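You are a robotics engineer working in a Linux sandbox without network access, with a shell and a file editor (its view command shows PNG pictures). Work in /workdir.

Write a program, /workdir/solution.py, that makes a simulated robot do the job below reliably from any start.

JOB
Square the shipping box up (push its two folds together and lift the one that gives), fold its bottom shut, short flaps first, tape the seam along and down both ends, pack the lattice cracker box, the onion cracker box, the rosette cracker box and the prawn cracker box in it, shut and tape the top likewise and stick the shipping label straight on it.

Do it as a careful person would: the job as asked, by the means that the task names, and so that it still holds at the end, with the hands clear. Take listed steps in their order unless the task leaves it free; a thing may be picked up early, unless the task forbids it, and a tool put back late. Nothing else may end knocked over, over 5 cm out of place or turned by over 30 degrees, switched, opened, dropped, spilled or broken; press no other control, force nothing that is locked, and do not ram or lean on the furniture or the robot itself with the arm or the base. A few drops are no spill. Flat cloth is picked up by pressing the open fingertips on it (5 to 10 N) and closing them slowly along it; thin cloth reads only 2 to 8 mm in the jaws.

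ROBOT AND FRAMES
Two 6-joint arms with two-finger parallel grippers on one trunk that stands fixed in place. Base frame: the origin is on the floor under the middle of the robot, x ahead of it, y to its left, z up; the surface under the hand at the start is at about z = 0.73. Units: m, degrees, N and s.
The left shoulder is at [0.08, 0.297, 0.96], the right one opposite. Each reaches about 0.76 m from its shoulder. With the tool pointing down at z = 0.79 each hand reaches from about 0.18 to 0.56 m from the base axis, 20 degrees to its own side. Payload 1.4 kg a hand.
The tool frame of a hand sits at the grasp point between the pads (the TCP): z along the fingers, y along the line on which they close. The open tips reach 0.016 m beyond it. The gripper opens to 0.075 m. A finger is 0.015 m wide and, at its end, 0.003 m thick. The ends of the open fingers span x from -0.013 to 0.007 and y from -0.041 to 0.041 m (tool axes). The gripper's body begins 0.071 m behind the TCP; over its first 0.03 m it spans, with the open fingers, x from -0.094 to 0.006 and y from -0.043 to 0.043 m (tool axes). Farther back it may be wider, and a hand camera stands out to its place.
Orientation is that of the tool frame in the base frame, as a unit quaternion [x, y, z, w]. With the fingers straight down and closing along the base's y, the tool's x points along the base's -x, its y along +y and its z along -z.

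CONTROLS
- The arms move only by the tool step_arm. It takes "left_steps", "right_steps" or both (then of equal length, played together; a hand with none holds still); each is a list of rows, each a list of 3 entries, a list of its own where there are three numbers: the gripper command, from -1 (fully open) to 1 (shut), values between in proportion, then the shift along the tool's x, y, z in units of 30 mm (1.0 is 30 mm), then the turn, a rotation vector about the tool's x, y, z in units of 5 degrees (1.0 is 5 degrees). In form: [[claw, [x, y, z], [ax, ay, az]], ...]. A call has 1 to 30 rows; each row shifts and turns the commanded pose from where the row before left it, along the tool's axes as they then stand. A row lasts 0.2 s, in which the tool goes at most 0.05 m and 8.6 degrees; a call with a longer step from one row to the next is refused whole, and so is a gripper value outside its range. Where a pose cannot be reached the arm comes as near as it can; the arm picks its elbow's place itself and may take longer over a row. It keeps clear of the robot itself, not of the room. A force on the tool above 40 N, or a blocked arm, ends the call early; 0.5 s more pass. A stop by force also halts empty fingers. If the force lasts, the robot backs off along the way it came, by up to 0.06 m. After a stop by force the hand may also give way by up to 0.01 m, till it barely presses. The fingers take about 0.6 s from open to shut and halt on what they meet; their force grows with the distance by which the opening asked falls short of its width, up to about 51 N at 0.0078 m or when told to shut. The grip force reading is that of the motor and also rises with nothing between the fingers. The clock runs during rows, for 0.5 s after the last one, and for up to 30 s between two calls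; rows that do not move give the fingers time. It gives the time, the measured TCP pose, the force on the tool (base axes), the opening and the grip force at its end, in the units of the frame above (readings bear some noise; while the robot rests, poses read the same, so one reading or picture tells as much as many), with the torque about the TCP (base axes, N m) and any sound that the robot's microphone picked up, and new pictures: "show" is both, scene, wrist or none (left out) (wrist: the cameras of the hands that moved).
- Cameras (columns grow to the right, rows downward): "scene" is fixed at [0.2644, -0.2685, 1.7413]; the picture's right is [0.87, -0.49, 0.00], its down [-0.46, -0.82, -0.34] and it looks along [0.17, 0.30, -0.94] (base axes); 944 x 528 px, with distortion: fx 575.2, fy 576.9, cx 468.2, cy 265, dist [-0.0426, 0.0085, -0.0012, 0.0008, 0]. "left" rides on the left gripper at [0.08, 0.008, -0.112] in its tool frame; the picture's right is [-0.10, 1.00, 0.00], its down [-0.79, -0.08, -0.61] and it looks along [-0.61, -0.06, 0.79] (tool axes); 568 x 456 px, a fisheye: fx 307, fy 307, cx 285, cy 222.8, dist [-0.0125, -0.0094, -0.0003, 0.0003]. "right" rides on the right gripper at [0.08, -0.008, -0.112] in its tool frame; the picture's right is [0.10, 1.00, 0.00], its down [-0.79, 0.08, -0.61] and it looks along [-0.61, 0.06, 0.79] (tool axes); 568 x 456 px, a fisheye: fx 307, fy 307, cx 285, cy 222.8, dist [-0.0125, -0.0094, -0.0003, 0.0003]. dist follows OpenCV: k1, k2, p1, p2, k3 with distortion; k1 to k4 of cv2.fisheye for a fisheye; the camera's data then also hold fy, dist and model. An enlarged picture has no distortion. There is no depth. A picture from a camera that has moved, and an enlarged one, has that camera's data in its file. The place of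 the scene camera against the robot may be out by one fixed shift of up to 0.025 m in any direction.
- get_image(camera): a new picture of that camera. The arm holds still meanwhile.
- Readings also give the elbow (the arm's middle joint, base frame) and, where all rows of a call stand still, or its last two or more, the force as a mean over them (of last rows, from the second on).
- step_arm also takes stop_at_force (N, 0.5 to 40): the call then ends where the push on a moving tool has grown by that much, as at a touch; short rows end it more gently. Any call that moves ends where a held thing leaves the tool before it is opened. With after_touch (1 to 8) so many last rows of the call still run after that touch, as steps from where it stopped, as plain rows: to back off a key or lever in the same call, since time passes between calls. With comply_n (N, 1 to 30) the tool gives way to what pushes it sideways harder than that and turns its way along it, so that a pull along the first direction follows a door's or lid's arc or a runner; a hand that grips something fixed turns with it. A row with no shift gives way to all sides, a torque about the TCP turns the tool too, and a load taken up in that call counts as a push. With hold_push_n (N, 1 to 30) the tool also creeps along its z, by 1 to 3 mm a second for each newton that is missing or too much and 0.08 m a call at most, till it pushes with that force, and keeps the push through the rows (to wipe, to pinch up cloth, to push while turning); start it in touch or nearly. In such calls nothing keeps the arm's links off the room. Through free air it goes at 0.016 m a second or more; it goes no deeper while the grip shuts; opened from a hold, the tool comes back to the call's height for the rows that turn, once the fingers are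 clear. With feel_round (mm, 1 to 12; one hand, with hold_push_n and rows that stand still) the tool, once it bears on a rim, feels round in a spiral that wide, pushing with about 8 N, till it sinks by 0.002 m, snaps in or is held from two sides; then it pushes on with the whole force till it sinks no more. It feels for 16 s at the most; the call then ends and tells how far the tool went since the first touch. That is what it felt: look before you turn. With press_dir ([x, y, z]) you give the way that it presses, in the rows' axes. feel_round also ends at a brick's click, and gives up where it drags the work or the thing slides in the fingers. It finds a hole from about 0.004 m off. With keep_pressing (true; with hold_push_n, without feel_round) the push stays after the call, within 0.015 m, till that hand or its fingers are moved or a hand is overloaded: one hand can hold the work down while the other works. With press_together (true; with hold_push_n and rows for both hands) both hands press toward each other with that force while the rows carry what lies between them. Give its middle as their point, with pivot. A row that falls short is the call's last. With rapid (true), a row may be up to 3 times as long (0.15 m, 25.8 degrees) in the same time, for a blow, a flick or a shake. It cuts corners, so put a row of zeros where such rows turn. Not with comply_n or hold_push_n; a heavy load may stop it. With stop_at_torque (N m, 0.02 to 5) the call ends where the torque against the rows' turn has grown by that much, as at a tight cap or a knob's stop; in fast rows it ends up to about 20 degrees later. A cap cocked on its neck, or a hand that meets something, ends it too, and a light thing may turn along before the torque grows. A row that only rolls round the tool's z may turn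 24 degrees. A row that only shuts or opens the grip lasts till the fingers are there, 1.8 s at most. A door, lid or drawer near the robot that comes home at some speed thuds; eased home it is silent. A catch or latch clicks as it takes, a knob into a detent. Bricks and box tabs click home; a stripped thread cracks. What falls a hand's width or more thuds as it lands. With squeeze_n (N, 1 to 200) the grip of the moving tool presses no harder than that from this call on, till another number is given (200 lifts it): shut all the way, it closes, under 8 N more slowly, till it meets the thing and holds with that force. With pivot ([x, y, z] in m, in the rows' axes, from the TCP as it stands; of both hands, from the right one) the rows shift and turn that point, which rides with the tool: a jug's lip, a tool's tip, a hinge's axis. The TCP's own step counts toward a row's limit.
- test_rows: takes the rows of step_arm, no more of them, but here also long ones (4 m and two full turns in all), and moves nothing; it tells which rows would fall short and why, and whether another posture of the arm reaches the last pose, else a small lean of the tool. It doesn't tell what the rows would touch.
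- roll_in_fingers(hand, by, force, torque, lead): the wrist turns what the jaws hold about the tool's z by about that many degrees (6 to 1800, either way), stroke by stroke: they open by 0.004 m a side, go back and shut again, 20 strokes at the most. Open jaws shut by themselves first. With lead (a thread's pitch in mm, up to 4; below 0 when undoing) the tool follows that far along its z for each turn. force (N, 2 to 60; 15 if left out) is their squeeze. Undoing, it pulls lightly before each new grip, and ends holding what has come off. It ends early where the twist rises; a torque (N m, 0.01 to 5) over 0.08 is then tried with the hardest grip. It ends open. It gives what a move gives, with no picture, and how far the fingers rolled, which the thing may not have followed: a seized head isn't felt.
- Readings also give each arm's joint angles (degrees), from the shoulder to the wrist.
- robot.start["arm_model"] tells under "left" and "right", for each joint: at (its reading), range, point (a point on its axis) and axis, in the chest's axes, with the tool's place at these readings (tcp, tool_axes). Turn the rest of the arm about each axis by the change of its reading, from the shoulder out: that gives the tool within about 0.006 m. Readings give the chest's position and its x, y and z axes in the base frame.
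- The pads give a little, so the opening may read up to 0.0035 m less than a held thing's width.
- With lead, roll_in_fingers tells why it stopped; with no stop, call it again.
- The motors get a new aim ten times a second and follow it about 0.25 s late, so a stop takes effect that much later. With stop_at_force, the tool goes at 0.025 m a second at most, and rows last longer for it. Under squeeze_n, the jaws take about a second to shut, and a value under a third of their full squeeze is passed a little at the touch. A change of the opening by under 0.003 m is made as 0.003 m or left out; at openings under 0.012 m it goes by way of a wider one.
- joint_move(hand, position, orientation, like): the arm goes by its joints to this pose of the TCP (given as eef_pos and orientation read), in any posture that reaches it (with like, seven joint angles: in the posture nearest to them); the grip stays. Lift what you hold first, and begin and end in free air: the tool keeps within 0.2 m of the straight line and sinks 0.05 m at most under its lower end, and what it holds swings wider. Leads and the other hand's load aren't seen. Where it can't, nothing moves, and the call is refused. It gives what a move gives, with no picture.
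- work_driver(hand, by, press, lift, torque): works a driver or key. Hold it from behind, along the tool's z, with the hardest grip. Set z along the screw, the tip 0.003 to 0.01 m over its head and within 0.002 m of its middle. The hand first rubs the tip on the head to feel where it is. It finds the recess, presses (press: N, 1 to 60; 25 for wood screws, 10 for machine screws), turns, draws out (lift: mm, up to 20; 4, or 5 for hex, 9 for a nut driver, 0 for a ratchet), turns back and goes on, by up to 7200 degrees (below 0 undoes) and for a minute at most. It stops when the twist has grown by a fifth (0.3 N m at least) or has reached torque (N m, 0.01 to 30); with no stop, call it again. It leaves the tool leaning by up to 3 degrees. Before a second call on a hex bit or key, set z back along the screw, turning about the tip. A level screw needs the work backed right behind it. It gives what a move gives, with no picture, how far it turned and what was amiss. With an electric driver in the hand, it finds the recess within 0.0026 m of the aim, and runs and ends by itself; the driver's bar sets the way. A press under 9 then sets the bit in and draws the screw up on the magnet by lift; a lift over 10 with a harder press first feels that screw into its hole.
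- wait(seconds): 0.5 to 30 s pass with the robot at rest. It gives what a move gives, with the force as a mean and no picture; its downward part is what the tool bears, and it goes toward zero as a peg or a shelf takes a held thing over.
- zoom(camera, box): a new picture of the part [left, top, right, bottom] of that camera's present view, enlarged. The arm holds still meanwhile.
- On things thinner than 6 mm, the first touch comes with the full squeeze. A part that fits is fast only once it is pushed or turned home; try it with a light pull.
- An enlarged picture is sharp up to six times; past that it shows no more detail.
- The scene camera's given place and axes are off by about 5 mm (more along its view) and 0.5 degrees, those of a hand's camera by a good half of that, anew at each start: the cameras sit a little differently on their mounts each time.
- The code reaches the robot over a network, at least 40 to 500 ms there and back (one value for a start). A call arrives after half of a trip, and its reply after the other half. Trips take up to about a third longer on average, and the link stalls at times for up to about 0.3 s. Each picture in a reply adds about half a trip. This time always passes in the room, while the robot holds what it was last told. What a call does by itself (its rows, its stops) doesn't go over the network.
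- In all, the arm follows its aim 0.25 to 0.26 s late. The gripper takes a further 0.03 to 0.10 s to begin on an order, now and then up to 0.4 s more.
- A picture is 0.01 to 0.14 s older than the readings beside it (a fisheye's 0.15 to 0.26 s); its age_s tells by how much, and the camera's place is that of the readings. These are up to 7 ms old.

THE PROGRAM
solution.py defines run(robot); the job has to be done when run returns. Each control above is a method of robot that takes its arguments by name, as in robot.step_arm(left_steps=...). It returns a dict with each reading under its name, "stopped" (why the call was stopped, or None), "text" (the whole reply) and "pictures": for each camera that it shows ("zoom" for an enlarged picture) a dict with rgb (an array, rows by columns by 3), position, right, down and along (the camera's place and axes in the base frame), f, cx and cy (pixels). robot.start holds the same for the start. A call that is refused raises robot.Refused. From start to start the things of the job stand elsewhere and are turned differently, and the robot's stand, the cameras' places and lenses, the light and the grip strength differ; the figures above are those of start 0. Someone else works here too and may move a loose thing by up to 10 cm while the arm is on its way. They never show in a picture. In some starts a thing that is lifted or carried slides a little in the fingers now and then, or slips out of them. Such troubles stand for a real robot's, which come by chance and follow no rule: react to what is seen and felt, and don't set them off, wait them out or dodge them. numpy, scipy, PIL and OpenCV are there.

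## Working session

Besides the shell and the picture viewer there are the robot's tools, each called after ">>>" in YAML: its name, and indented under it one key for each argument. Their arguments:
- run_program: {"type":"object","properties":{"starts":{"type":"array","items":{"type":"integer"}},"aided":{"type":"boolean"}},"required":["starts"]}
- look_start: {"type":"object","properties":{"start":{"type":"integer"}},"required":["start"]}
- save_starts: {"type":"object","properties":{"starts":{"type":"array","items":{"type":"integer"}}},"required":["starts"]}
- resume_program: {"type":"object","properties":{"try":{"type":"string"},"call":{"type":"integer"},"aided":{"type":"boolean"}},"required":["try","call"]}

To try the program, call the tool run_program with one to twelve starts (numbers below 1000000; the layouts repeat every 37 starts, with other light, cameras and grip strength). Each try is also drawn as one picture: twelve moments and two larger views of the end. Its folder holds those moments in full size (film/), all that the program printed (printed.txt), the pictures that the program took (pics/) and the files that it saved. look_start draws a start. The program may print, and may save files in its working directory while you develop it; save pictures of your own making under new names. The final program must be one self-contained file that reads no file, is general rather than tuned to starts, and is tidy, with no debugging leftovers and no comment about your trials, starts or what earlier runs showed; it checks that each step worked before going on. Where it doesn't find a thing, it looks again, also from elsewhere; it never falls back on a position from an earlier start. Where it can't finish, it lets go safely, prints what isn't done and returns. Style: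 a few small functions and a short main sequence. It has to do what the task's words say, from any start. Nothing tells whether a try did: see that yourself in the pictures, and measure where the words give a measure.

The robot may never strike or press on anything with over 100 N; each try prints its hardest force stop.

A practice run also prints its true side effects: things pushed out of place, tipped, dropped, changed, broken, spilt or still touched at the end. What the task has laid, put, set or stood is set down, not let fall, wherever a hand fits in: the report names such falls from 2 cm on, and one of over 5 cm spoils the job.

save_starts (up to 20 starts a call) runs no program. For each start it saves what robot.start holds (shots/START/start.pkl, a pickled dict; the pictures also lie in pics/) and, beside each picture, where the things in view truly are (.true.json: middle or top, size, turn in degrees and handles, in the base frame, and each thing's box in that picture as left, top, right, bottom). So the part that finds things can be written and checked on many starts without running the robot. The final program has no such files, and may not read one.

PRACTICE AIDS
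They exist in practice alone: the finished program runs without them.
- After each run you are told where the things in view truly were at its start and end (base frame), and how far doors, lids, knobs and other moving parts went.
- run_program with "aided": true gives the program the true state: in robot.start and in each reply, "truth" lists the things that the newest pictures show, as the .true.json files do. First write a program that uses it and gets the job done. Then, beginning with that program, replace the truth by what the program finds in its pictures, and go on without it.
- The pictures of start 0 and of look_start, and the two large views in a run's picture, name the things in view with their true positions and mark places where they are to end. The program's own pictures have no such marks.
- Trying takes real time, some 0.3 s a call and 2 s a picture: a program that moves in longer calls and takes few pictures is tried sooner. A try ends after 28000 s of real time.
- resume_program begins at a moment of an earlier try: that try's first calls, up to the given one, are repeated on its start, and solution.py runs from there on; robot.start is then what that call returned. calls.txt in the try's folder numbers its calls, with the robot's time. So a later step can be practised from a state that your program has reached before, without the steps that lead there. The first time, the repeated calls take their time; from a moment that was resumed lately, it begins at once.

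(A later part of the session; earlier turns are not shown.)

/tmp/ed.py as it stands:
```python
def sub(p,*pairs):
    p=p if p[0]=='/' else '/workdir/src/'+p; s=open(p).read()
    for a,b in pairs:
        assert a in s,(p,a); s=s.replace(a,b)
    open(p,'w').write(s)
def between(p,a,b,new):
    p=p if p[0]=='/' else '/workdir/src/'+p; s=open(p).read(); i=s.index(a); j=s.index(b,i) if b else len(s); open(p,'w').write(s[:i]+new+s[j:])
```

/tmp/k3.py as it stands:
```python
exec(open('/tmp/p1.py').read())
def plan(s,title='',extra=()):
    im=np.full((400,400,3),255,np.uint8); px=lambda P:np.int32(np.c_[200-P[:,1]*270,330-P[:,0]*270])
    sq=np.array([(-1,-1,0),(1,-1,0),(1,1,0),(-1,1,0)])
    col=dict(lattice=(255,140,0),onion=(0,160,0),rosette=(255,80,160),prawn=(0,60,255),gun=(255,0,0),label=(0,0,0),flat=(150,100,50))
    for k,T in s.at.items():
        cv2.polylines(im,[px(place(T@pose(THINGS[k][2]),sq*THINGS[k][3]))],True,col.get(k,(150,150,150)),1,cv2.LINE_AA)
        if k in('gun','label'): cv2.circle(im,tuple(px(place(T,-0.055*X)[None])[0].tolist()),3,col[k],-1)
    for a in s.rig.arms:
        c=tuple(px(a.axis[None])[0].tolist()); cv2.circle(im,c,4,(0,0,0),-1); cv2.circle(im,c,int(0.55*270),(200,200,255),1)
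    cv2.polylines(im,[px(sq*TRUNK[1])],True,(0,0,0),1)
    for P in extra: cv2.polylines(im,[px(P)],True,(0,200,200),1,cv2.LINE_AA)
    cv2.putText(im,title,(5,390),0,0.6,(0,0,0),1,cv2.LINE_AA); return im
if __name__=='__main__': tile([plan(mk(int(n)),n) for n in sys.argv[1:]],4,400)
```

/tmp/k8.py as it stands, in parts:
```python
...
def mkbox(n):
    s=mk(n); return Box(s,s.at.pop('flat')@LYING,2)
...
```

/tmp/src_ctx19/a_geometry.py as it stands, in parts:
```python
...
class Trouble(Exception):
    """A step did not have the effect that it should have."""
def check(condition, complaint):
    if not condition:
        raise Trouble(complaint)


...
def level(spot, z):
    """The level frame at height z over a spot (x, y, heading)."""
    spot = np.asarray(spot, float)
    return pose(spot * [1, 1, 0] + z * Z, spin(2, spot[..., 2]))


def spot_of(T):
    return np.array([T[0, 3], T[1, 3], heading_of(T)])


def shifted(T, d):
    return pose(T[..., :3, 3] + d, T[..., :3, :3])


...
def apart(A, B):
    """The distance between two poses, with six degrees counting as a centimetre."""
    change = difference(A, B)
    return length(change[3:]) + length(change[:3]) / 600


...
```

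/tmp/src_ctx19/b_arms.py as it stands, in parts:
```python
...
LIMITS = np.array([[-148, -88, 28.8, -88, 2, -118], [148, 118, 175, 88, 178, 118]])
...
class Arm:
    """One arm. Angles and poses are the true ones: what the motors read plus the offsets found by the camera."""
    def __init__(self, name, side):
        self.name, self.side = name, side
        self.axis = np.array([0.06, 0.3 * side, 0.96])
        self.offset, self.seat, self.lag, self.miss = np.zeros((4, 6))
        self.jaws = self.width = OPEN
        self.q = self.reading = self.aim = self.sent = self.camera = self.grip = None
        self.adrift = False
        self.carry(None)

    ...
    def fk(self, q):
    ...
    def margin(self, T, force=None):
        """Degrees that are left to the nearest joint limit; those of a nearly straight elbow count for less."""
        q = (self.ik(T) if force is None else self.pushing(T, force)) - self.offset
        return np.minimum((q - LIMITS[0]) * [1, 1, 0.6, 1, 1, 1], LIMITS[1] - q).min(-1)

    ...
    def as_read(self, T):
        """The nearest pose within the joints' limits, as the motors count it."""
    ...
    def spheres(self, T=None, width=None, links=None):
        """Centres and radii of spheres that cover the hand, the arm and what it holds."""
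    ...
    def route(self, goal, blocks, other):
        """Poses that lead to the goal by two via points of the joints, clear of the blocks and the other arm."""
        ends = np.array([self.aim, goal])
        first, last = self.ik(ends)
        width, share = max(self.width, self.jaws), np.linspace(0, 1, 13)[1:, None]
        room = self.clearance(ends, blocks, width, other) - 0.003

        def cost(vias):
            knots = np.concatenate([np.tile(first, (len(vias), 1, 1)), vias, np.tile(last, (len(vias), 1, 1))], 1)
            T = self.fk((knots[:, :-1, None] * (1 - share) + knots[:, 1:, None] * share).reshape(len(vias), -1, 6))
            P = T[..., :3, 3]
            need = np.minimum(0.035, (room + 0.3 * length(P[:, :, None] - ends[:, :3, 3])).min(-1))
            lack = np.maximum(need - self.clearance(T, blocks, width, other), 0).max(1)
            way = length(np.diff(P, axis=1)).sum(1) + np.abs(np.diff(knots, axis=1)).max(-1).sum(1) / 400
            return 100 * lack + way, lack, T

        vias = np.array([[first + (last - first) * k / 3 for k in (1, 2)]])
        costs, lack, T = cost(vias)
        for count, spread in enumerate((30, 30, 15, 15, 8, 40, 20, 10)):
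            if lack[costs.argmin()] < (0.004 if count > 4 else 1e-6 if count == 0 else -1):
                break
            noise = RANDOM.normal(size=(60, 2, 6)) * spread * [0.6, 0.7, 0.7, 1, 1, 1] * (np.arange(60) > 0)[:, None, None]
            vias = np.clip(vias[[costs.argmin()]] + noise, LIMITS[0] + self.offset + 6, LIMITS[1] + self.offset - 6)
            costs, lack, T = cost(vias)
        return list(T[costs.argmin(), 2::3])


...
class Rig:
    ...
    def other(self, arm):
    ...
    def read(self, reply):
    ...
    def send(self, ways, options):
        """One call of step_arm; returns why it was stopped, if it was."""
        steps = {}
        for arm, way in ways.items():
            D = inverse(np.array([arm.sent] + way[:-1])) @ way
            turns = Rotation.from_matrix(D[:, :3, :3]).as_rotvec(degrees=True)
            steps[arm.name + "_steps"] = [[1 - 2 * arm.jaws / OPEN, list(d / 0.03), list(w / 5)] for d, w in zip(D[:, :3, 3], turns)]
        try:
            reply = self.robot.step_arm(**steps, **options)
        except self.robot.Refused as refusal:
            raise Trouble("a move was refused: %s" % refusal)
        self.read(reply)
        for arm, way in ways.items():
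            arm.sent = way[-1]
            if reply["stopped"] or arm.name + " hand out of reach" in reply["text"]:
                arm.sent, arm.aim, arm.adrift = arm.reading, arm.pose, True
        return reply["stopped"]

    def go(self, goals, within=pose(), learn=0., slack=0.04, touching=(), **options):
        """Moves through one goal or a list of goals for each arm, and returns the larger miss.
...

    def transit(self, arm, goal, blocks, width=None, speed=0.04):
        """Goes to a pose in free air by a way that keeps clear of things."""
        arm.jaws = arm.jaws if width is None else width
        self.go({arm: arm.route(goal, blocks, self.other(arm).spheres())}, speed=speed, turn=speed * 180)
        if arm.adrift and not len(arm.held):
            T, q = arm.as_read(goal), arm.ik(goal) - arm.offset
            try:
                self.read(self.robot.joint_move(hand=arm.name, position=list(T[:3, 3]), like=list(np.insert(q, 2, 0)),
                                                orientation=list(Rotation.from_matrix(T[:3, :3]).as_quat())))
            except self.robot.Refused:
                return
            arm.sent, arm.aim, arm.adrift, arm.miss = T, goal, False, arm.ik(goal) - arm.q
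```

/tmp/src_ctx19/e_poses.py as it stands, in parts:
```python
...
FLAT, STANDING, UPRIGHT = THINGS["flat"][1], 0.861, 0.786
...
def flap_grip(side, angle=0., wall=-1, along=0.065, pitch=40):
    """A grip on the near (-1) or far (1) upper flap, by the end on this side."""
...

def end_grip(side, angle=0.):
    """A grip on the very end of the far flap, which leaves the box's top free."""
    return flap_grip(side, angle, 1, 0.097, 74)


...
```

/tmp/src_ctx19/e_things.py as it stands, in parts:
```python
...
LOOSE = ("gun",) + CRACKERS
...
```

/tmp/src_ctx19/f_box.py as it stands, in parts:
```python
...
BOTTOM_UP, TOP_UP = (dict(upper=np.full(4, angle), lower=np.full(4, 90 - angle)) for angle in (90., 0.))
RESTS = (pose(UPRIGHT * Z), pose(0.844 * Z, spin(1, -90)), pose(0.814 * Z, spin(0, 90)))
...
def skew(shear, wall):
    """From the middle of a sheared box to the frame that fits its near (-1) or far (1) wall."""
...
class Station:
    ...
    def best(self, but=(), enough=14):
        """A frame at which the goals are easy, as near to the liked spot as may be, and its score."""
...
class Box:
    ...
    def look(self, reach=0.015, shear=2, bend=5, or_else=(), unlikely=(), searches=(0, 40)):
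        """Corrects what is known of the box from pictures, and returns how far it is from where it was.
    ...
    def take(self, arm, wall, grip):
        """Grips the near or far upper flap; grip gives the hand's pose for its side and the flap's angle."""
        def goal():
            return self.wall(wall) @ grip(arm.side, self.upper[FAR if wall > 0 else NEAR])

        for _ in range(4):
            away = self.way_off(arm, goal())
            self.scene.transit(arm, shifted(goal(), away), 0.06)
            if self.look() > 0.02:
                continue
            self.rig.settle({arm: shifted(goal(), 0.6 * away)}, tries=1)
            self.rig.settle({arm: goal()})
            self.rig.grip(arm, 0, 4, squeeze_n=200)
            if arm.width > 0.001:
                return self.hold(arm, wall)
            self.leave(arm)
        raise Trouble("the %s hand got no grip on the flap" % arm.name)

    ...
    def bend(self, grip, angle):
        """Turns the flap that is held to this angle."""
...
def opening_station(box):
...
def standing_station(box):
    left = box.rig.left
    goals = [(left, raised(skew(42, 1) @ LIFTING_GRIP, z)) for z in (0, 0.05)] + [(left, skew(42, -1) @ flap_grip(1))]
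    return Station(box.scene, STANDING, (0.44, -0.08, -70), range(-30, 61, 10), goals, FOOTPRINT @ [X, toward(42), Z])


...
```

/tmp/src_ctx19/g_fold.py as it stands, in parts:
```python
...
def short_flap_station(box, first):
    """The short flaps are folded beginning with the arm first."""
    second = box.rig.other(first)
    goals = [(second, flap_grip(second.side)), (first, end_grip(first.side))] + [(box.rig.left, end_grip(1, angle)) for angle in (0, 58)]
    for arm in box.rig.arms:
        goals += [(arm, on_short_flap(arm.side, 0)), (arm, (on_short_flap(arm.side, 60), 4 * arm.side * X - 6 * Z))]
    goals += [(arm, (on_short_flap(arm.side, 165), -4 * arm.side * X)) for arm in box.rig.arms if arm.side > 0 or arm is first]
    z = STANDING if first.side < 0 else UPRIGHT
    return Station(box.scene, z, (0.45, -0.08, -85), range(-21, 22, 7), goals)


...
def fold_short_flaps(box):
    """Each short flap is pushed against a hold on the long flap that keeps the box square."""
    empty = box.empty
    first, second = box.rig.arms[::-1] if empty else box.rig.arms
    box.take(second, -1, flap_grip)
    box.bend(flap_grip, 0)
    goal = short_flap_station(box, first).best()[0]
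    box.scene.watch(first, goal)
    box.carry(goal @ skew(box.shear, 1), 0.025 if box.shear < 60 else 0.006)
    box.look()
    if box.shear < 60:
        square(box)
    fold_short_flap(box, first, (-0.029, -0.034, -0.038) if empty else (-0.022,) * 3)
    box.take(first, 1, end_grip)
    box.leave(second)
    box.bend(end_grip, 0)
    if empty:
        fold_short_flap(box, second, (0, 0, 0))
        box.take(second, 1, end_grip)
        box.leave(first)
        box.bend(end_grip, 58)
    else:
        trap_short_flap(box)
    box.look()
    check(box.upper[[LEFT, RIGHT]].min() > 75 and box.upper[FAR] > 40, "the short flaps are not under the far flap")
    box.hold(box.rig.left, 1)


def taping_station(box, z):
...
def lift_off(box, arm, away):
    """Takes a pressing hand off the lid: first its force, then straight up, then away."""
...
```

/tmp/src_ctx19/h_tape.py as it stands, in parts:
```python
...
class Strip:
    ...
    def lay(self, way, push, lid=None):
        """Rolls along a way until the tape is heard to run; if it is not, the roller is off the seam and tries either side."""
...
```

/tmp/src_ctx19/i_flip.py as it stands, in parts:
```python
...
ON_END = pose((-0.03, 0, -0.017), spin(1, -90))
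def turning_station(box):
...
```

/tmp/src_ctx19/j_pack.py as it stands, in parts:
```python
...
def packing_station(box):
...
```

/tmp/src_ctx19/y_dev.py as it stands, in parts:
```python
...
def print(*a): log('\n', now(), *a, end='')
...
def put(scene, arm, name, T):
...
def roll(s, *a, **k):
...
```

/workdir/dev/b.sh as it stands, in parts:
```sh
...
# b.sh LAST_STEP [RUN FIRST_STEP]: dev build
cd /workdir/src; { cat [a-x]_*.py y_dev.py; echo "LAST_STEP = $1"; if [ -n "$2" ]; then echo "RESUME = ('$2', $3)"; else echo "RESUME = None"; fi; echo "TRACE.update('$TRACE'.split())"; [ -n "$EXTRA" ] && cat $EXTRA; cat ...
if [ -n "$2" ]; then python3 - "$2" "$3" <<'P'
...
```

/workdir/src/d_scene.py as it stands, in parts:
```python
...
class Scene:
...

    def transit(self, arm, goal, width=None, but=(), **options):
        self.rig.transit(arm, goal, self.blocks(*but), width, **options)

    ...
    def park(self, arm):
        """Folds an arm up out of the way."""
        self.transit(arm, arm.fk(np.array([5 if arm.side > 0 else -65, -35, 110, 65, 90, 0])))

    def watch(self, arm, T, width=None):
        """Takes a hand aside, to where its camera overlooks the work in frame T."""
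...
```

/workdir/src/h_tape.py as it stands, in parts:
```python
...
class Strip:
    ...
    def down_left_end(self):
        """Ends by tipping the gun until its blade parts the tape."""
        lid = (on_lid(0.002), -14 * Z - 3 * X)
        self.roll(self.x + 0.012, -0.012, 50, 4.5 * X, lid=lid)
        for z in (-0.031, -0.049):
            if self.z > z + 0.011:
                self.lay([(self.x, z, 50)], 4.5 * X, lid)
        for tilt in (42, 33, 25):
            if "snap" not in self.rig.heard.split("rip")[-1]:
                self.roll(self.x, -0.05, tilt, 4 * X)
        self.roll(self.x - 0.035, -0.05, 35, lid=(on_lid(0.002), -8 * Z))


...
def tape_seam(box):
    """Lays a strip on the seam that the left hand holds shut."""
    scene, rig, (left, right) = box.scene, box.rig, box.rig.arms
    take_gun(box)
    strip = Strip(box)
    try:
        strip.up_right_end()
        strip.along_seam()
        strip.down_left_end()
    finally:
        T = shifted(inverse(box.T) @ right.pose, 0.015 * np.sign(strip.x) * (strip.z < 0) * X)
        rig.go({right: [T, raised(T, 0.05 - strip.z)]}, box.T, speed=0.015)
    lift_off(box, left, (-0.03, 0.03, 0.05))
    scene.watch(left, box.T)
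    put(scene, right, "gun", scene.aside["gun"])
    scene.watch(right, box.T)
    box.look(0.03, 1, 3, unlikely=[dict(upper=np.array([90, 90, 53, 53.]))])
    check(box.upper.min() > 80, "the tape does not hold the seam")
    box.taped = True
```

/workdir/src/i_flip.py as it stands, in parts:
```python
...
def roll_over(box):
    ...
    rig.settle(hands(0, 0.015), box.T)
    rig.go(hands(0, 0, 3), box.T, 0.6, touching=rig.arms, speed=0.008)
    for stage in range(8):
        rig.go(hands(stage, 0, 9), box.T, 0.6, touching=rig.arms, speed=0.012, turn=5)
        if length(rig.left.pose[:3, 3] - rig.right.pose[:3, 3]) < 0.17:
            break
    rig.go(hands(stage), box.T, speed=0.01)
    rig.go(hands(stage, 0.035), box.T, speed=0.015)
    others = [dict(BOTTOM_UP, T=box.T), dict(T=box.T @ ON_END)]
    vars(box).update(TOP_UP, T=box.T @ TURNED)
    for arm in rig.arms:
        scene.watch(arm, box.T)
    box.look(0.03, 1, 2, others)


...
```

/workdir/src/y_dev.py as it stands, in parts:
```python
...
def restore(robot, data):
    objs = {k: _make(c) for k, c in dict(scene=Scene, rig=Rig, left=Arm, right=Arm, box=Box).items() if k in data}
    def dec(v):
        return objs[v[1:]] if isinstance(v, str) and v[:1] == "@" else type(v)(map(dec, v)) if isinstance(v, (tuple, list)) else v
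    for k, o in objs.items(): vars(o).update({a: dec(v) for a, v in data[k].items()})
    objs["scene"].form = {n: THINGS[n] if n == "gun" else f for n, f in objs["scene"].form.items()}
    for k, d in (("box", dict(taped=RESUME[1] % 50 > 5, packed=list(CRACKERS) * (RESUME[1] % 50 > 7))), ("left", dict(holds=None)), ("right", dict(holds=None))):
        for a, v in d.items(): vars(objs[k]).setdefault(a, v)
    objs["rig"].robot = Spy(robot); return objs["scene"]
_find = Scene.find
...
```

```bash
cd /workdir; grep -n -E "== 6" -A 14 runs/118_start113/log.txt | cut -c1-520 | head -40; df -h /workdir | tail -1; cat /tmp/ed.py
```

```text
76:== 6 turn_over #766 t=1159 spot (0.476,-0.028,3) 12
77- #771 slide (0.453,-0.127,-41) mv1 91[90,90,94,94] 83 T92[90,91,90,90] e-8,-3,-0/-0 l-0,-4,-2 r3,2,0 
78- #779 slide (0.485,-0.032,-2) mv10 91[90,90,94,94] 84 T92[90,91,90,90] e-11,-4,-0/-0 l2,-4,-0 r3,2,-0 
79- #783 slide (0.477,-0.023,4) mv7 91[90,90,94,94] 83 T92[90,91,90,90] e-11,-4,-0/-0 l1,-4,-0 r2,2,-1  SHORT 784 l (row 1: arm would meet other arm; short by 0.009 m and 2.0 degrees)
80- #787 slide (0.478,-0.023,4) mv0 91[90,90,94,94] 83 T92[90,91,90,90] e-11,-4,-0/-0 l1,-4,-0 r2,2,-1  STOP 791 in row 16 (right hand): the arm was blocked (hand on something [r gap110/14 q-1,-40,67,184,12,-205 f6]
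81- #795 roll_over (0.499,-0.066,5) mv48 91[90,90,94,94] 17/64 T92[90,91,90,90] e-5,-2,-8/-1 l1,-0,-1 r1,1,1 
82- #800 roll_over (0.492,-0.074,-1) mv10 91[90,90,94,94] 52/48 T92[90,90,90,90] e-8,27,47/-0 l0,0,1 r-1,1,-2 
83- #811 roll_over (0.497,-0.055,-1) mv34 91[-1,1,-0,-0] 49/50/38/50/23/36 T88[-,1,3,-0] e-5,31,-28/127 l-0,-1,1 r-1,-0,-1  spot (0.404,-0.076,-80) 16
84- #815 take (0.497,-0.053,178) mv2 90[4,-5,-7,-3] 43/58 T88[-1,1,3,-0] e-5,32,-28/-1 l-1,-1,2 r0,1,1  SHORT 820 r (row 1: arm can't take that pose from this posture; short by 0.0 m and 3.0 degrees)
85- #826 take (0.500,-0.060,178) mv7 89[3,-4,-13,-0] 43/61 T89[1,1,3,2] e-3,30,-28/-0 l-2,-1,2 r-0,1,0  SHORT 831 r (row 1: arm can't take that pose from this posture; short by 0.0 m and 3.0 degrees)
86- #837 take (0.499,-0.037,-178) mv23 88[3,-3,-14,0] 42/59 T89[1,1,3,2] e-5,30,-28/-0 l-1,-1,1 r-0,1,-0 
87- #841 take (0.499,-0.037,-178) mv1 88[3,-3,-14,1] 38/59 T89[1,1,3,2] e-5,30,-28/-0 l-0,-1,1 r-1,3,-0 
88- #847 Trouble: the right hand got no grip on the flap turn_over take
89-== 56 recover #847 t=1266
/dev/vda        252G  7.9G   74G  10% /
def sub(p,*pairs):
    p=p if p[0]=='/' else '/workdir/src/'+p; s=open(p).read()
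    for a,b in pairs:
        assert a in s,(p,a); s=s.replace(a,b)
    open(p,'w').write(s)
def between(p,a,b,new):
    p=p if p[0]=='/' else '/workdir/src/'+p; s=open(p).read(); i=s.index(a); j=s.index(b,i) if b else len(s); open(p,'w').write(s[:i]+new+s[j:])
```

```bash
cd /workdir; grep -c joint_move runs/11[0-9]_start*/calls.txt | grep -v ":0"; grep -h -o "SHORT [0-9]* [lr] ([^;]*" runs/11[0-9]_start*/log.txt | sed 's/SHORT [0-9]* //; s/row [0-9]*: //' | sort | uniq -c | sort -rn | head; grep -h -o "STOP [0-9]* in row [0-9]* ([a-z]* hand): [a-z ]*" runs/11[0-9]_start*/log.txt | sed 's/STOP [0-9]* in row [0-9]* //' | sort | uniq -c; cat /tmp/k8.py; cat /tmp/p1.py | head -60
```

```text
runs/113_start19/calls.txt:3
runs/113_start26/calls.txt:1
runs/114_start76/calls.txt:1
runs/116_start19/calls.txt:1
runs/117_start31/calls.txt:44
runs/117_start6/calls.txt:37
runs/118_start111/calls.txt:1
runs/118_start113/calls.txt:4
runs/118_start118/calls.txt:2
runs/118_start122/calls.txt:1
runs/118_start124/calls.txt:2
    492 r (arm would meet robot's body
     20 l (arm can't take that pose from this posture
     11 l (joint 3 at its end (1 is at shoulder)
      5 l (arm is stretched
      2 r (joint 4 at its end (1 is at shoulder)
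      2 r (arm can't take that pose from this posture
      2 l (joint 4 at its end (1 is at shoulder)
      1 r (arm would meet other arm
      1 l (joint 6 at its end (1 is at shoulder)
      1 l (arm would meet robot's body
     14 (left hand): the arm was blocked
      1 (left hand): the arm was blocked 
      4 (left hand): the force on the tool passed its limit a 
      2 (left hand): the held thing left the tool
      1 (right hand): the arm was blocked
      1 (right hand): the arm was blocked 
      2 (right hand): the force on the tool passed its limit 
      2 (right hand): the force on the tool passed its limit  
      2 (right hand): the held thing left the tool
exec(open('/tmp/k3.py').read().split("if __name__")[0])
sq=np.array([(-1,-1,0),(1,-1,0),(1,1,0),(-1,1,0)])
def parts(st,T,but):
    bl=st.scene.blocks("box",*but); out=['room %.0f'%st.scene.room(T[None],st.outline,("box",)+but)[0]]
    for arm,g in st.goals:
        e=arm.ease(T[None,None,None],g,bl,0.04,least=-30).min(1).max(1)[0]; f=arm.ease(T[None,None,None],g,[],0.04,least=-30).min(1).max(1)[0]; P,F=goal_in(T[None,None,None],g); m=arm.margin(P).min(1).max(1)[0]
        out.append('%s%.0f/%.0f/%.0f'%(arm.name[0],e,f,m))
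    return ' '.join(out)
def mkbox(n):
    s=mk(n); return Box(s,s.at.pop('flat')@LYING,2)
if __name__=='__main__':
  ims=[]
  for n in map(int,sys.argv[1:]):
    b=mkbox(n); st=opening_station(b); T,sc=st.best(LOOSE); print(n,spot_of(T),'%.0f'%sc,parts(st,T,LOOSE))
    ims.append(plan(b.scene,str(n),[place(T,sq*[0.19,0.13,0])]))
  tile(ims,4,300)
exec(open('/tmp/h2.py').read())
LAY=pickle.load(open('/tmp/layouts.pkl','rb')); LAY[31]['table']=np.array([0.357,-0.38,-45]); LAY[31]['leaflet']=np.array([0.44,-0.53,-45]); LAY[36]['leaflet']=np.array([0.55,-0.42,-41])
for n,(x,y,a) in {6:(0.037,-0.524,-14),21:(0.076,-0.527,-23),28:(0.155,-0.478,-41),31:(0.108,-0.497,-45)}.items(): LAY[n]['gun']=np.r_[(np.array([x,y,0])+spin(2,a)@[-0.0934,-0.017,0])[:2],a]
def mk(n):
    s=Scene(Rig(Fake(n))); s.at={k:level(v,THINGS[k][1]) for k,v in LAY[n].items()}; return s
```

```bash
cd /workdir; cp -r src /tmp/src_ctx20; cat > /tmp/e1.py <<'EOF'
exec(open('/tmp/ed.py').read())
sub('h_tape.py',('''        for z in (-0.031, -0.049):
            if self.z > z + 0.011:
                self.lay([(self.x, z, 50)], 4.5 * X, lid)
''','''        if self.z > -0.02:
            self.lay([(self.x, -0.031, 50)], 4.5 * X, lid)
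        self.rig.heard = ""
        for z in (-0.047, -0.056):
            if "rip" not in self.rig.heard:
                self.roll(self.x, z, 50, 4.5 * X, lid=lid)
'''),('''    lift_off(box, left, (-0.03, 0.03, 0.05))
    scene.watch(left, box.T)
    put(scene, right, "gun", scene.aside["gun"])
    scene.watch(right, box.T)
    box.look(0.03, 1, 3, unlikely=[dict(upper=np.array([90, 90, 53, 53.]))])
    check(box.upper.min() > 80, "the tape does not hold the seam")
    box.taped = True
''','''    lift_off(box, left, (-0.03, 0.03, 0.05))
    scene.watch(left, box.T)
    put(scene, right, "gun", scene.aside["gun"])
    scene.watch(right, box.T)
    box.look(0.03, 1, 3, unlikely=[dict(upper=np.array([90, 90, 53, 53.]))])
    check(box.upper.min() > 80, "the tape does not hold the seam")
    box.taped = True
'''))
sub('b_arms.py',('''        """Degrees that are left to the nearest joint limit; those of a nearly straight elbow count for less."""''',
'''        """Degrees that are left to the nearest joint limit; those of a straight elbow or a folded wrist count for less."""'''),
('np.minimum((q - LIMITS[0]) * [1, 1, 0.6, 1, 1, 1], LIMITS[1] - q).min(-1)','np.minimum((q - LIMITS[0]) * [1, 1, 0.6, 1, 0.5, 1], (LIMITS[1] - q) * [1, 1, 1, 1, 0.5, 1]).min(-1)'),
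('''            return 100 * lack + way, lack, T

        vias = np.array([[first + (last - first) * k / 3 for k in (1, 2)]])
        costs, lack, T = cost(vias)
''','''            return 100 * lack + way, lack

        vias, spare = np.array([[first + (last - first) * k / 3 for k in (1, 2)]]), np.array([6, 6, 6, 6, 22, 6])
        costs, lack = cost(vias)
'''),
('''LIMITS[0] + self.offset + 6, LIMITS[1] + self.offset - 6)
            costs, lack, T = cost(vias)
        return list(T[costs.argmin(), 2::3])
''','''LIMITS[0] + self.offset + spare, LIMITS[1] + self.offset - spare)
            costs, lack = cost(vias)
        knots = [first, *vias[costs.argmin()], last]
        return [self.fk(q) for a, b in zip(knots, knots[1:]) for q in np.linspace(a, b, max(5, int(np.abs(b - a).max() / 8)))[1:]]
'''),
('''        self.q = self.reading = self.aim = self.sent = self.camera = self.grip = None
        self.adrift = False
''','''        self.q = self.reading = self.aim = self.sent = self.camera = self.grip = None
        self.folded = np.array([5 if side > 0 else -65, -35, 110, 65, 90, 0])
'''),
('arm.sent, arm.aim, arm.adrift = arm.reading, arm.pose, True','arm.sent, arm.aim = arm.reading, arm.pose'))
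between('b_arms.py','    def transit(self, arm, goal',None,'''    def transit(self, arm, goal, blocks, width=None, speed=0.04):
        """Goes to a pose in free air by a way that keeps clear of things."""
        arm.jaws = arm.jaws if width is None else width
        for attempt in range(3):
            self.go({arm: arm.route(goal, blocks, self.other(arm).spheres())}, speed=speed, turn=speed * 180)
            if apart(arm.reading, arm.as_read(goal)) < 0.06:
                return
            if attempt == 1 and not arm.holds:
                self.unwind(arm)
        raise Trouble("the %s hand did not get to where it was sent" % arm.name)

    def unwind(self, arm):
        """Folds an arm up by its joints, out of a posture in which it is stuck."""
        T = arm.fk(arm.folded)
        try:
            self.read(self.robot.joint_move(hand=arm.name, position=list(T[:3, 3]), like=list(np.insert(arm.folded, 2, 0.)),
                                            orientation=list(Rotation.from_matrix(T[:3, :3]).as_quat())))
        except self.robot.Refused as refusal:
            raise Trouble("a move was refused: %s" % refusal)
        arm.sent, arm.aim = arm.reading, arm.pose


''')
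sub('b_arms.py',('[5 if side > 0 else -65, -35, 110, 65, 90, 0])','[5 if side > 0 else -65, -35, 110, 65, 90, 0.])'),('np.insert(arm.folded, 2, 0.)','np.insert(arm.folded, 2, 0)'))
sub('d_scene.py',('arm.fk(np.array([5 if arm.side > 0 else -65, -35, 110, 65, 90, 0]))','arm.fk(arm.folded)'))
sub('e_poses.py',('''def end_grip(side''','''def near_grip(shear):
    """Grips on the near flap that keep clear of the short flap, which stands close behind it in a sheared box."""
    along = np.clip(0.085 - 0.038 / np.tan(np.radians(min(shear, 80))), -0.02, 0.065)
    return lambda side, angle=0.: flap_grip(side, angle, -1, along)


def end_grip(side'''))
sub('f_box.py',('shifted(goal(), away), 0.06)','shifted(goal(), away), 0.06 if self.shear > 55 else 0.04)'),
('skew(42, -1) @ flap_grip(1))]','skew(42, -1) @ near_grip(42)(1))]'))
sub('g_fold.py',('goals = [(second, flap_grip(second.side)), (first','goals = [(second, near_grip(40 if first.side < 0 else 90)(second.side)), (first'),
('''    box.take(second, -1, flap_grip)
    box.bend(flap_grip, 0)
''','''    grip = near_grip(box.shear)
    box.take(second, -1, grip)
    box.bend(grip, -8)
'''),('(-0.029, -0.034, -0.038)','(-0.028, -0.021, -0.035)'))
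sub('i_flip.py',('''    others = [dict(BOTTOM_UP, T=box.T), dict(T=box.T @ ON_END)]
''','''    others = [dict(BOTTOM_UP, T=box.T), dict(T=box.T @ ON_END)]
    others += [dict(T=level(spot_of(box.T) + (0, 0, turn), 0) @ RESTS[2]) for turn in (0, 180)]
'''))
sub('y_dev.py',('''    objs["rig"].robot = Spy''','''    for k in ("left", "right"): objs[k].folded = Arm(k, objs[k].side).folded
    objs["rig"].robot = Spy'''))
EOF
python3 /tmp/e1.py; grep -n adrift src/*.py; cat /tmp/k3.py | head -40; cat /tmp/h2.py | head -30; cat dev/build.sh dev/b.sh
```

```text
exec(open('/tmp/p1.py').read())
def plan(s,title='',extra=()):
    im=np.full((400,400,3),255,np.uint8); px=lambda P:np.int32(np.c_[200-P[:,1]*270,330-P[:,0]*270])
    sq=np.array([(-1,-1,0),(1,-1,0),(1,1,0),(-1,1,0)])
    col=dict(lattice=(255,140,0),onion=(0,160,0),rosette=(255,80,160),prawn=(0,60,255),gun=(255,0,0),label=(0,0,0),flat=(150,100,50))
    for k,T in s.at.items():
        cv2.polylines(im,[px(place(T@pose(THINGS[k][2]),sq*THINGS[k][3]))],True,col.get(k,(150,150,150)),1,cv2.LINE_AA)
        if k in('gun','label'): cv2.circle(im,tuple(px(place(T,-0.055*X)[None])[0].tolist()),3,col[k],-1)
    for a in s.rig.arms:
        c=tuple(px(a.axis[None])[0].tolist()); cv2.circle(im,c,4,(0,0,0),-1); cv2.circle(im,c,int(0.55*270),(200,200,255),1)
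    cv2.polylines(im,[px(sq*TRUNK[1])],True,(0,0,0),1)
    for P in extra: cv2.polylines(im,[px(P)],True,(0,200,200),1,cv2.LINE_AA)
    cv2.putText(im,title,(5,390),0,0.6,(0,0,0),1,cv2.LINE_AA); return im
if __name__=='__main__': tile([plan(mk(int(n)),n) for n in sys.argv[1:]],4,400)
import os,sys,glob,json,pickle,time; os.chdir('/tmp')
from PIL import Image
exec(''.join(open(f).read() for f in sorted(glob.glob('/workdir/src/[a-x]_*.py'))))
np.set_printoptions(precision=3,suppress=True,linewidth=200)
def tile(ims,cols,w,out='/workdir/pics/a.png'):
    ims=[cv2.resize(i,(w,int(i.shape[0]*w/i.shape[1])),interpolation=cv2.INTER_AREA) for i in ims]; h=max(i.shape[0] for i in ims); o=np.zeros((h*-(-len(ims)//cols),w*cols,3),np.uint8)
    for k,i in enumerate(ims): o[k//cols*h:k//cols*h+len(i),k%cols*w:k%cols*w+w]=i
    Image.fromarray(o).save(out)
def loadpic(f):
    p=json.load(open(f[:-4]+'.json')); p['rgb']=np.array(Image.open(f).convert('RGB')); p['dist']=np.array(p.get('dist',[0]*5)); return p
def draw(view,fits=(),r=1):
    im=np.ascontiguousarray(view.picture['rgb']).copy(); im[view.free<0.5]=im[view.free<0.5]//2+np.array([0,0,60],np.uint8)
    for f in fits:
        for e in f.edges():
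            if e.view is view:
                for (u,v),o in zip(e.uv,e.outline): cv2.circle(im,(int(round(u)),int(round(v))),r,(255,0,0) if o else (0,255,255),-1)
    return im
class Fake:
    class Refused(Exception): pass
    def __init__(s,n): s.start=pickle.load(open(f'/workdir/shots/{n}/start.pkl','rb'))
    def get_image(s,camera): return s.start
    def step_arm(s,**k):
        for h in('left','right'):
            if h+'_steps' in k:
                T=pose(s.start[h+'_eef_pos'],Rotation.from_quat(s.start[h+'_orientation']).as_matrix())
                for g,d,w in k[h+'_steps']: T=T@pose(np.array(d)*0.03,Rotation.from_rotvec(np.array(w)*5,degrees=True).as_matrix())
                s.start[h+'_eef_pos']=T[:3,3]; s.start[h+'_orientation']=Rotation.from_matrix(T[:3,:3]).as_quat(); s.start[h+'_grip_width']=(1-g)*0.0375
        return s.start
HS={}
def hashed(d):
#!/bin/bash
# build.sh [dev files]: src/[a-x]_*.py + the given files -> solution.py
cd /workdir/src; cat [a-x]_*.py "$@" > ../solution.py; python3 -c "import ast;ast.parse(open('../solution.py').read())"
#!/bin/bash
# b.sh LAST_STEP [RUN FIRST_STEP]: dev build
cd /workdir/src; { cat [a-x]_*.py y_dev.py; echo "LAST_STEP = $1"; if [ -n "$2" ]; then echo "RESUME = ('$2', $3)"; else echo "RESUME = None"; fi; echo "TRACE.update('$TRACE'.split())"; [ -n "$EXTRA" ] && cat $EXTRA; cat z_main.py; } > ../solution.py; python3 -c "import ast;ast.parse(open('../solution.py').read())"
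if [ -n "$2" ]; then python3 - "$2" "$3" <<'P'
import sys,glob,pickle
for r in sys.argv[1].split(','):
  for f in sorted(glob.glob(f'/workdir/runs/{r}_start*/state_{sys.argv[2]}.pkl')):
    t=pickle.load(open(f,'rb'))['t']; d=f.rsplit('/',1)[0]
    L=[(abs(float(l.split()[1])-t),int(l.split()[0])) for l in open(d+'/calls.txt') if l.split()[0].isdigit()]
    print(d.split('/')[-1],'call',min(L)[1],end='; ')
print()
P
fi
```

```bash
cd /tmp; cat > /tmp/k9.py <<'EOF'
exec(open('/tmp/k8.py').read().split("if __name__=='__main__':\n  ims")[0])
for n in map(int,sys.argv[1:]):
    b=mkbox(n); rig=b.rig; t=time.time()
    sts=[opening_station(b), standing_station(b), turning_station(b), packing_station(b)]+[short_flap_station(b,a) for a in rig.arms]+[taping_station(b,z) for z in (STANDING,UPRIGHT)]
    print(n,' '.join('%s %.0f(%.2f,%.2f,%.0f)'%(k,sc,*spot_of(T)) for k,st in zip('op st tu pa sL sR tB tT'.split(),sts) for T,sc in [st.best(LOOSE)]),'%.0fs'%(time.time()-t))
EOF
python3 k9.py 2 6 31 9 18; sed 's#/workdir/src/#/tmp/src_ctx20/#' h2.py > h2o.py; sed 's#h2.py#h2o.py#' p1.py > p1o.py; sed 's#p1.py#p1o.py#' k3.py > k3o.py; sed 's#k3.py#k3o.py#' k8.py > k8o.py; sed 's#k8.py#k8o.py#' k9.py > k9o.py; python3 k9o.py 2 6
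```

```text
2 op 18(0.50,-0.17,-90) st 14(0.43,-0.05,-70) tu 6(0.48,-0.10,-9) pa 20(0.44,-0.02,-80) sL 15(0.46,-0.08,-78) sR 7(0.45,-0.08,-92) tB 15(0.46,-0.12,-40) tT 14(0.50,-0.16,-46) 1s
6 op -5(0.40,-0.03,-122) st 14(0.39,-0.09,-70) tu 7(0.36,-0.21,-21) pa 16(0.37,-0.05,-87) sL 14(0.37,-0.15,-92) sR 7(0.40,-0.05,-92) tB 16(0.36,-0.06,-34) tT 4(0.38,-0.17,-46) 1s
31 op -8(0.39,-0.28,-116) st 14(0.39,-0.09,-70) tu 8(0.36,-0.22,-21) pa 14(0.37,-0.05,-87) sL 15(0.37,-0.17,-92) sR 7(0.39,-0.09,-92) tB 14(0.38,-0.16,-52) tT 4(0.40,-0.17,-40) 1s
9 op 15(0.44,-0.24,-114) st 14(0.43,-0.11,-50) tu 8(0.38,-0.17,-9) pa 14(0.45,-0.03,-73) sL 15(0.46,-0.08,-78) sR 7(0.45,-0.08,-92) tB 15(0.46,-0.12,-40) tT 10(0.48,-0.14,-40) 1s
18 op 13(0.45,-0.20,-105) st 14(0.43,-0.11,-50) tu 8(0.38,-0.17,-9) pa 14(0.45,-0.03,-73) sL 15(0.46,-0.08,-78) sR 7(0.45,-0.08,-92) tB 15(0.45,-0.11,-40) tT 10(0.44,-0.14,-34) 1s
2 op 18(0.50,-0.17,-90) st 14(0.43,-0.05,-70) tu 11(0.48,-0.12,-3) pa 20(0.44,-0.02,-80) sL 19(0.45,-0.08,-85) sR 14(0.45,-0.06,-92) tB 23(0.46,-0.12,-40) tT 14(0.50,-0.16,-46) 1s
6 op -5(0.40,-0.03,-122) st 14(0.39,-0.09,-70) tu 8(0.38,-0.22,-27) pa 16(0.37,-0.05,-87) sL 14(0.38,-0.06,-92) sR 14(0.38,-0.06,-92) tB 17(0.36,-0.16,-46) tT 4(0.38,-0.17,-46) 1s
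```

```bash
cd /workdir; cat > /tmp/e2.py <<'EOF'
exec(open('/tmp/ed.py').read())
sub('b_arms.py',('those of a straight elbow or a folded wrist count','those of a nearly straight elbow count'),
('np.minimum((q - LIMITS[0]) * [1, 1, 0.6, 1, 0.5, 1], (LIMITS[1] - q) * [1, 1, 1, 1, 0.5, 1]).min(-1)','np.minimum((q - LIMITS[0]) * [1, 1, 0.6, 1, 1, 1], LIMITS[1] - q).min(-1)'))
EOF
python3 /tmp/e2.py; dev/b.sh 7 118 6
```

```text
118_start112 call 364; 118_start113 call 763; 118_start118 call 588; 118_start119 call 360; 118_start122 call 364; 118_start124 call 562; 
```

>>> resume_program:
  try: "118_start113"
  call: 763
  aided: true

```text
start 113: the program ran to its end; ended at 1468 s after 186 calls; force stops 0; side effects: none; picture: runs/120_start113/film.png
truly, at the start (base frame, m): lattice cracker box middle [0.39, 0.107, 0.749], turned -87.0 degrees; shipping box inside top [0.455, -0.088, 0.813], turned -90.0 degrees; onion cracker box middle [0.365, 0.262, 0.749], turned -58.0 degrees; rosette cracker box middle [0.534, 0.097, 0.749], turned 105.0 degrees; prawn cracker box middle [0.487, 0.32, 0.749], turned 146.0 degrees; shipping label middle [0.625, 0.162, 0.805], turned -90.0 degrees; shipping box left bottom flap middle [0.413, -0.058, 0.738], turned to 0.0 degrees (shut 90.0, open 0.0); shipping box front bottom flap middle [0.409, -0.088, 0.732], turned to 0.0 degrees (shut 90.0, open 0.0); shipping box left wall middle [0.5, -0.058, 0.738], turned to 2.0 degrees (shut 90.0, open 0.0); shipping box back bottom flap middle [0.409, -0.248, 0.741], turned to 0.0 degrees (shut 90.0, open 0.0); label feeder middle [0.651, 0.162, 0.767], turned -90.0 degrees; shipping box back wall middle [0.5, -0.248, 0.741], turned to 178.0 degrees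 (shut 90.0, open 0.0); shipping box left top flap middle [0.587, -0.058, 0.738], turned to 0.0 degrees (shut 90.0, open 0.0); shipping box front top flap middle [0.591, -0.088, 0.732], turned to 0.0 degrees (shut 90.0, open 0.0); shipping box back top flap middle [0.591, -0.248, 0.741], turned to 0.0 degrees (shut 90.0, open 0.0)
truly, at the end (base frame, m): shipping box middle [0.469, -0.036, 0.782], turned -67.0 degrees; lattice cracker box middle [0.459, -0.104, 0.794], turned -63.0 degrees; shipping box inside top [0.394, -0.068, 0.738], turned -67.0 degrees; onion cracker box middle [0.459, -0.105, 0.756], turned -67.0 degrees; rosette cracker box middle [0.391, -0.137, 0.794], turned 117.0 degrees; prawn cracker box middle [0.39, -0.134, 0.756], turned 113.0 degrees; shipping label middle [0.625, 0.162, 0.805], turned -90.0 degrees; shipping box left top flap middle [0.349, 0.036, 0.87], turned to 0.7 degrees (shut 90.0, open 0.0); shipping box left wall middle [0.349, 0.036, 0.782], turned to 91.4 degrees (shut 90.0, open 0.0); shipping box front top flap middle [0.468, -0.036, 0.874], turned to 1.3 degrees (shut 90.0, open 0.0); shipping box left bottom flap middle [0.364, -0.001, 0.735], turned to 89.7 degrees (shut 90.0, open 0.0); shipping box back top flap middle [0.316, -0.097, 0.874], turned to -1.5 degrees (shut 90.0, open 0.0); label feeder middle [0.651, 0.162, 0.767], turned -90.0 degrees; shipping box back wall middle [0.317, -0.097, 0.782], turned to 88.6 degrees (shut 90.0, open 0.0); shipping box front bottom flap middle [0.432, -0.052, 0.732], turned to 90.0 degrees (shut 90.0, open 0.0); shipping box back bottom flap middle [0.355, -0.081, 0.732], turned to 90.0 degrees (shut 90.0, open 0.0)
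truly, parts that move: shipping box left bottom flap turns from 90 (shut) to 0 (open) degrees: 0 at the start, -1.7 to 168.3 on the way, 89.7 at the end; shipping box front bottom flap turns from 90 (shut) to 0 (open) degrees: 0 at the start, -3 to 90.3 on the way, 90 at the end; shipping box left wall turns from 90 (shut) to 0 (open) degrees: 2 at the start, 2 to 108.4 on the way, 91.4 at the end; shipping box back bottom flap turns from 90 (shut) to 0 (open) degrees: 0 at the start, -5.4 to 90.3 on the way, 90 at the end; shipping box back wall turns from 90 (shut) to 0 (open) degrees: 178 at the start, 71.6 to 178 on the way, 88.6 at the end; shipping box left top flap turns from 90 (shut) to 0 (open) degrees: 0 at the start, -0.9 to 1.4 on the way, 0.7 at the end; shipping box front top flap turns from 90 (shut) to 0 (open) degrees: 0 at the start, -5.1 to 6.2 on the way, 1.3 at the end; shipping box back top flap turns from 90 (shut) to 0 (open) degrees: 0 at the start, -4.9 to 7.5 on the way, -1.5 at the end
```

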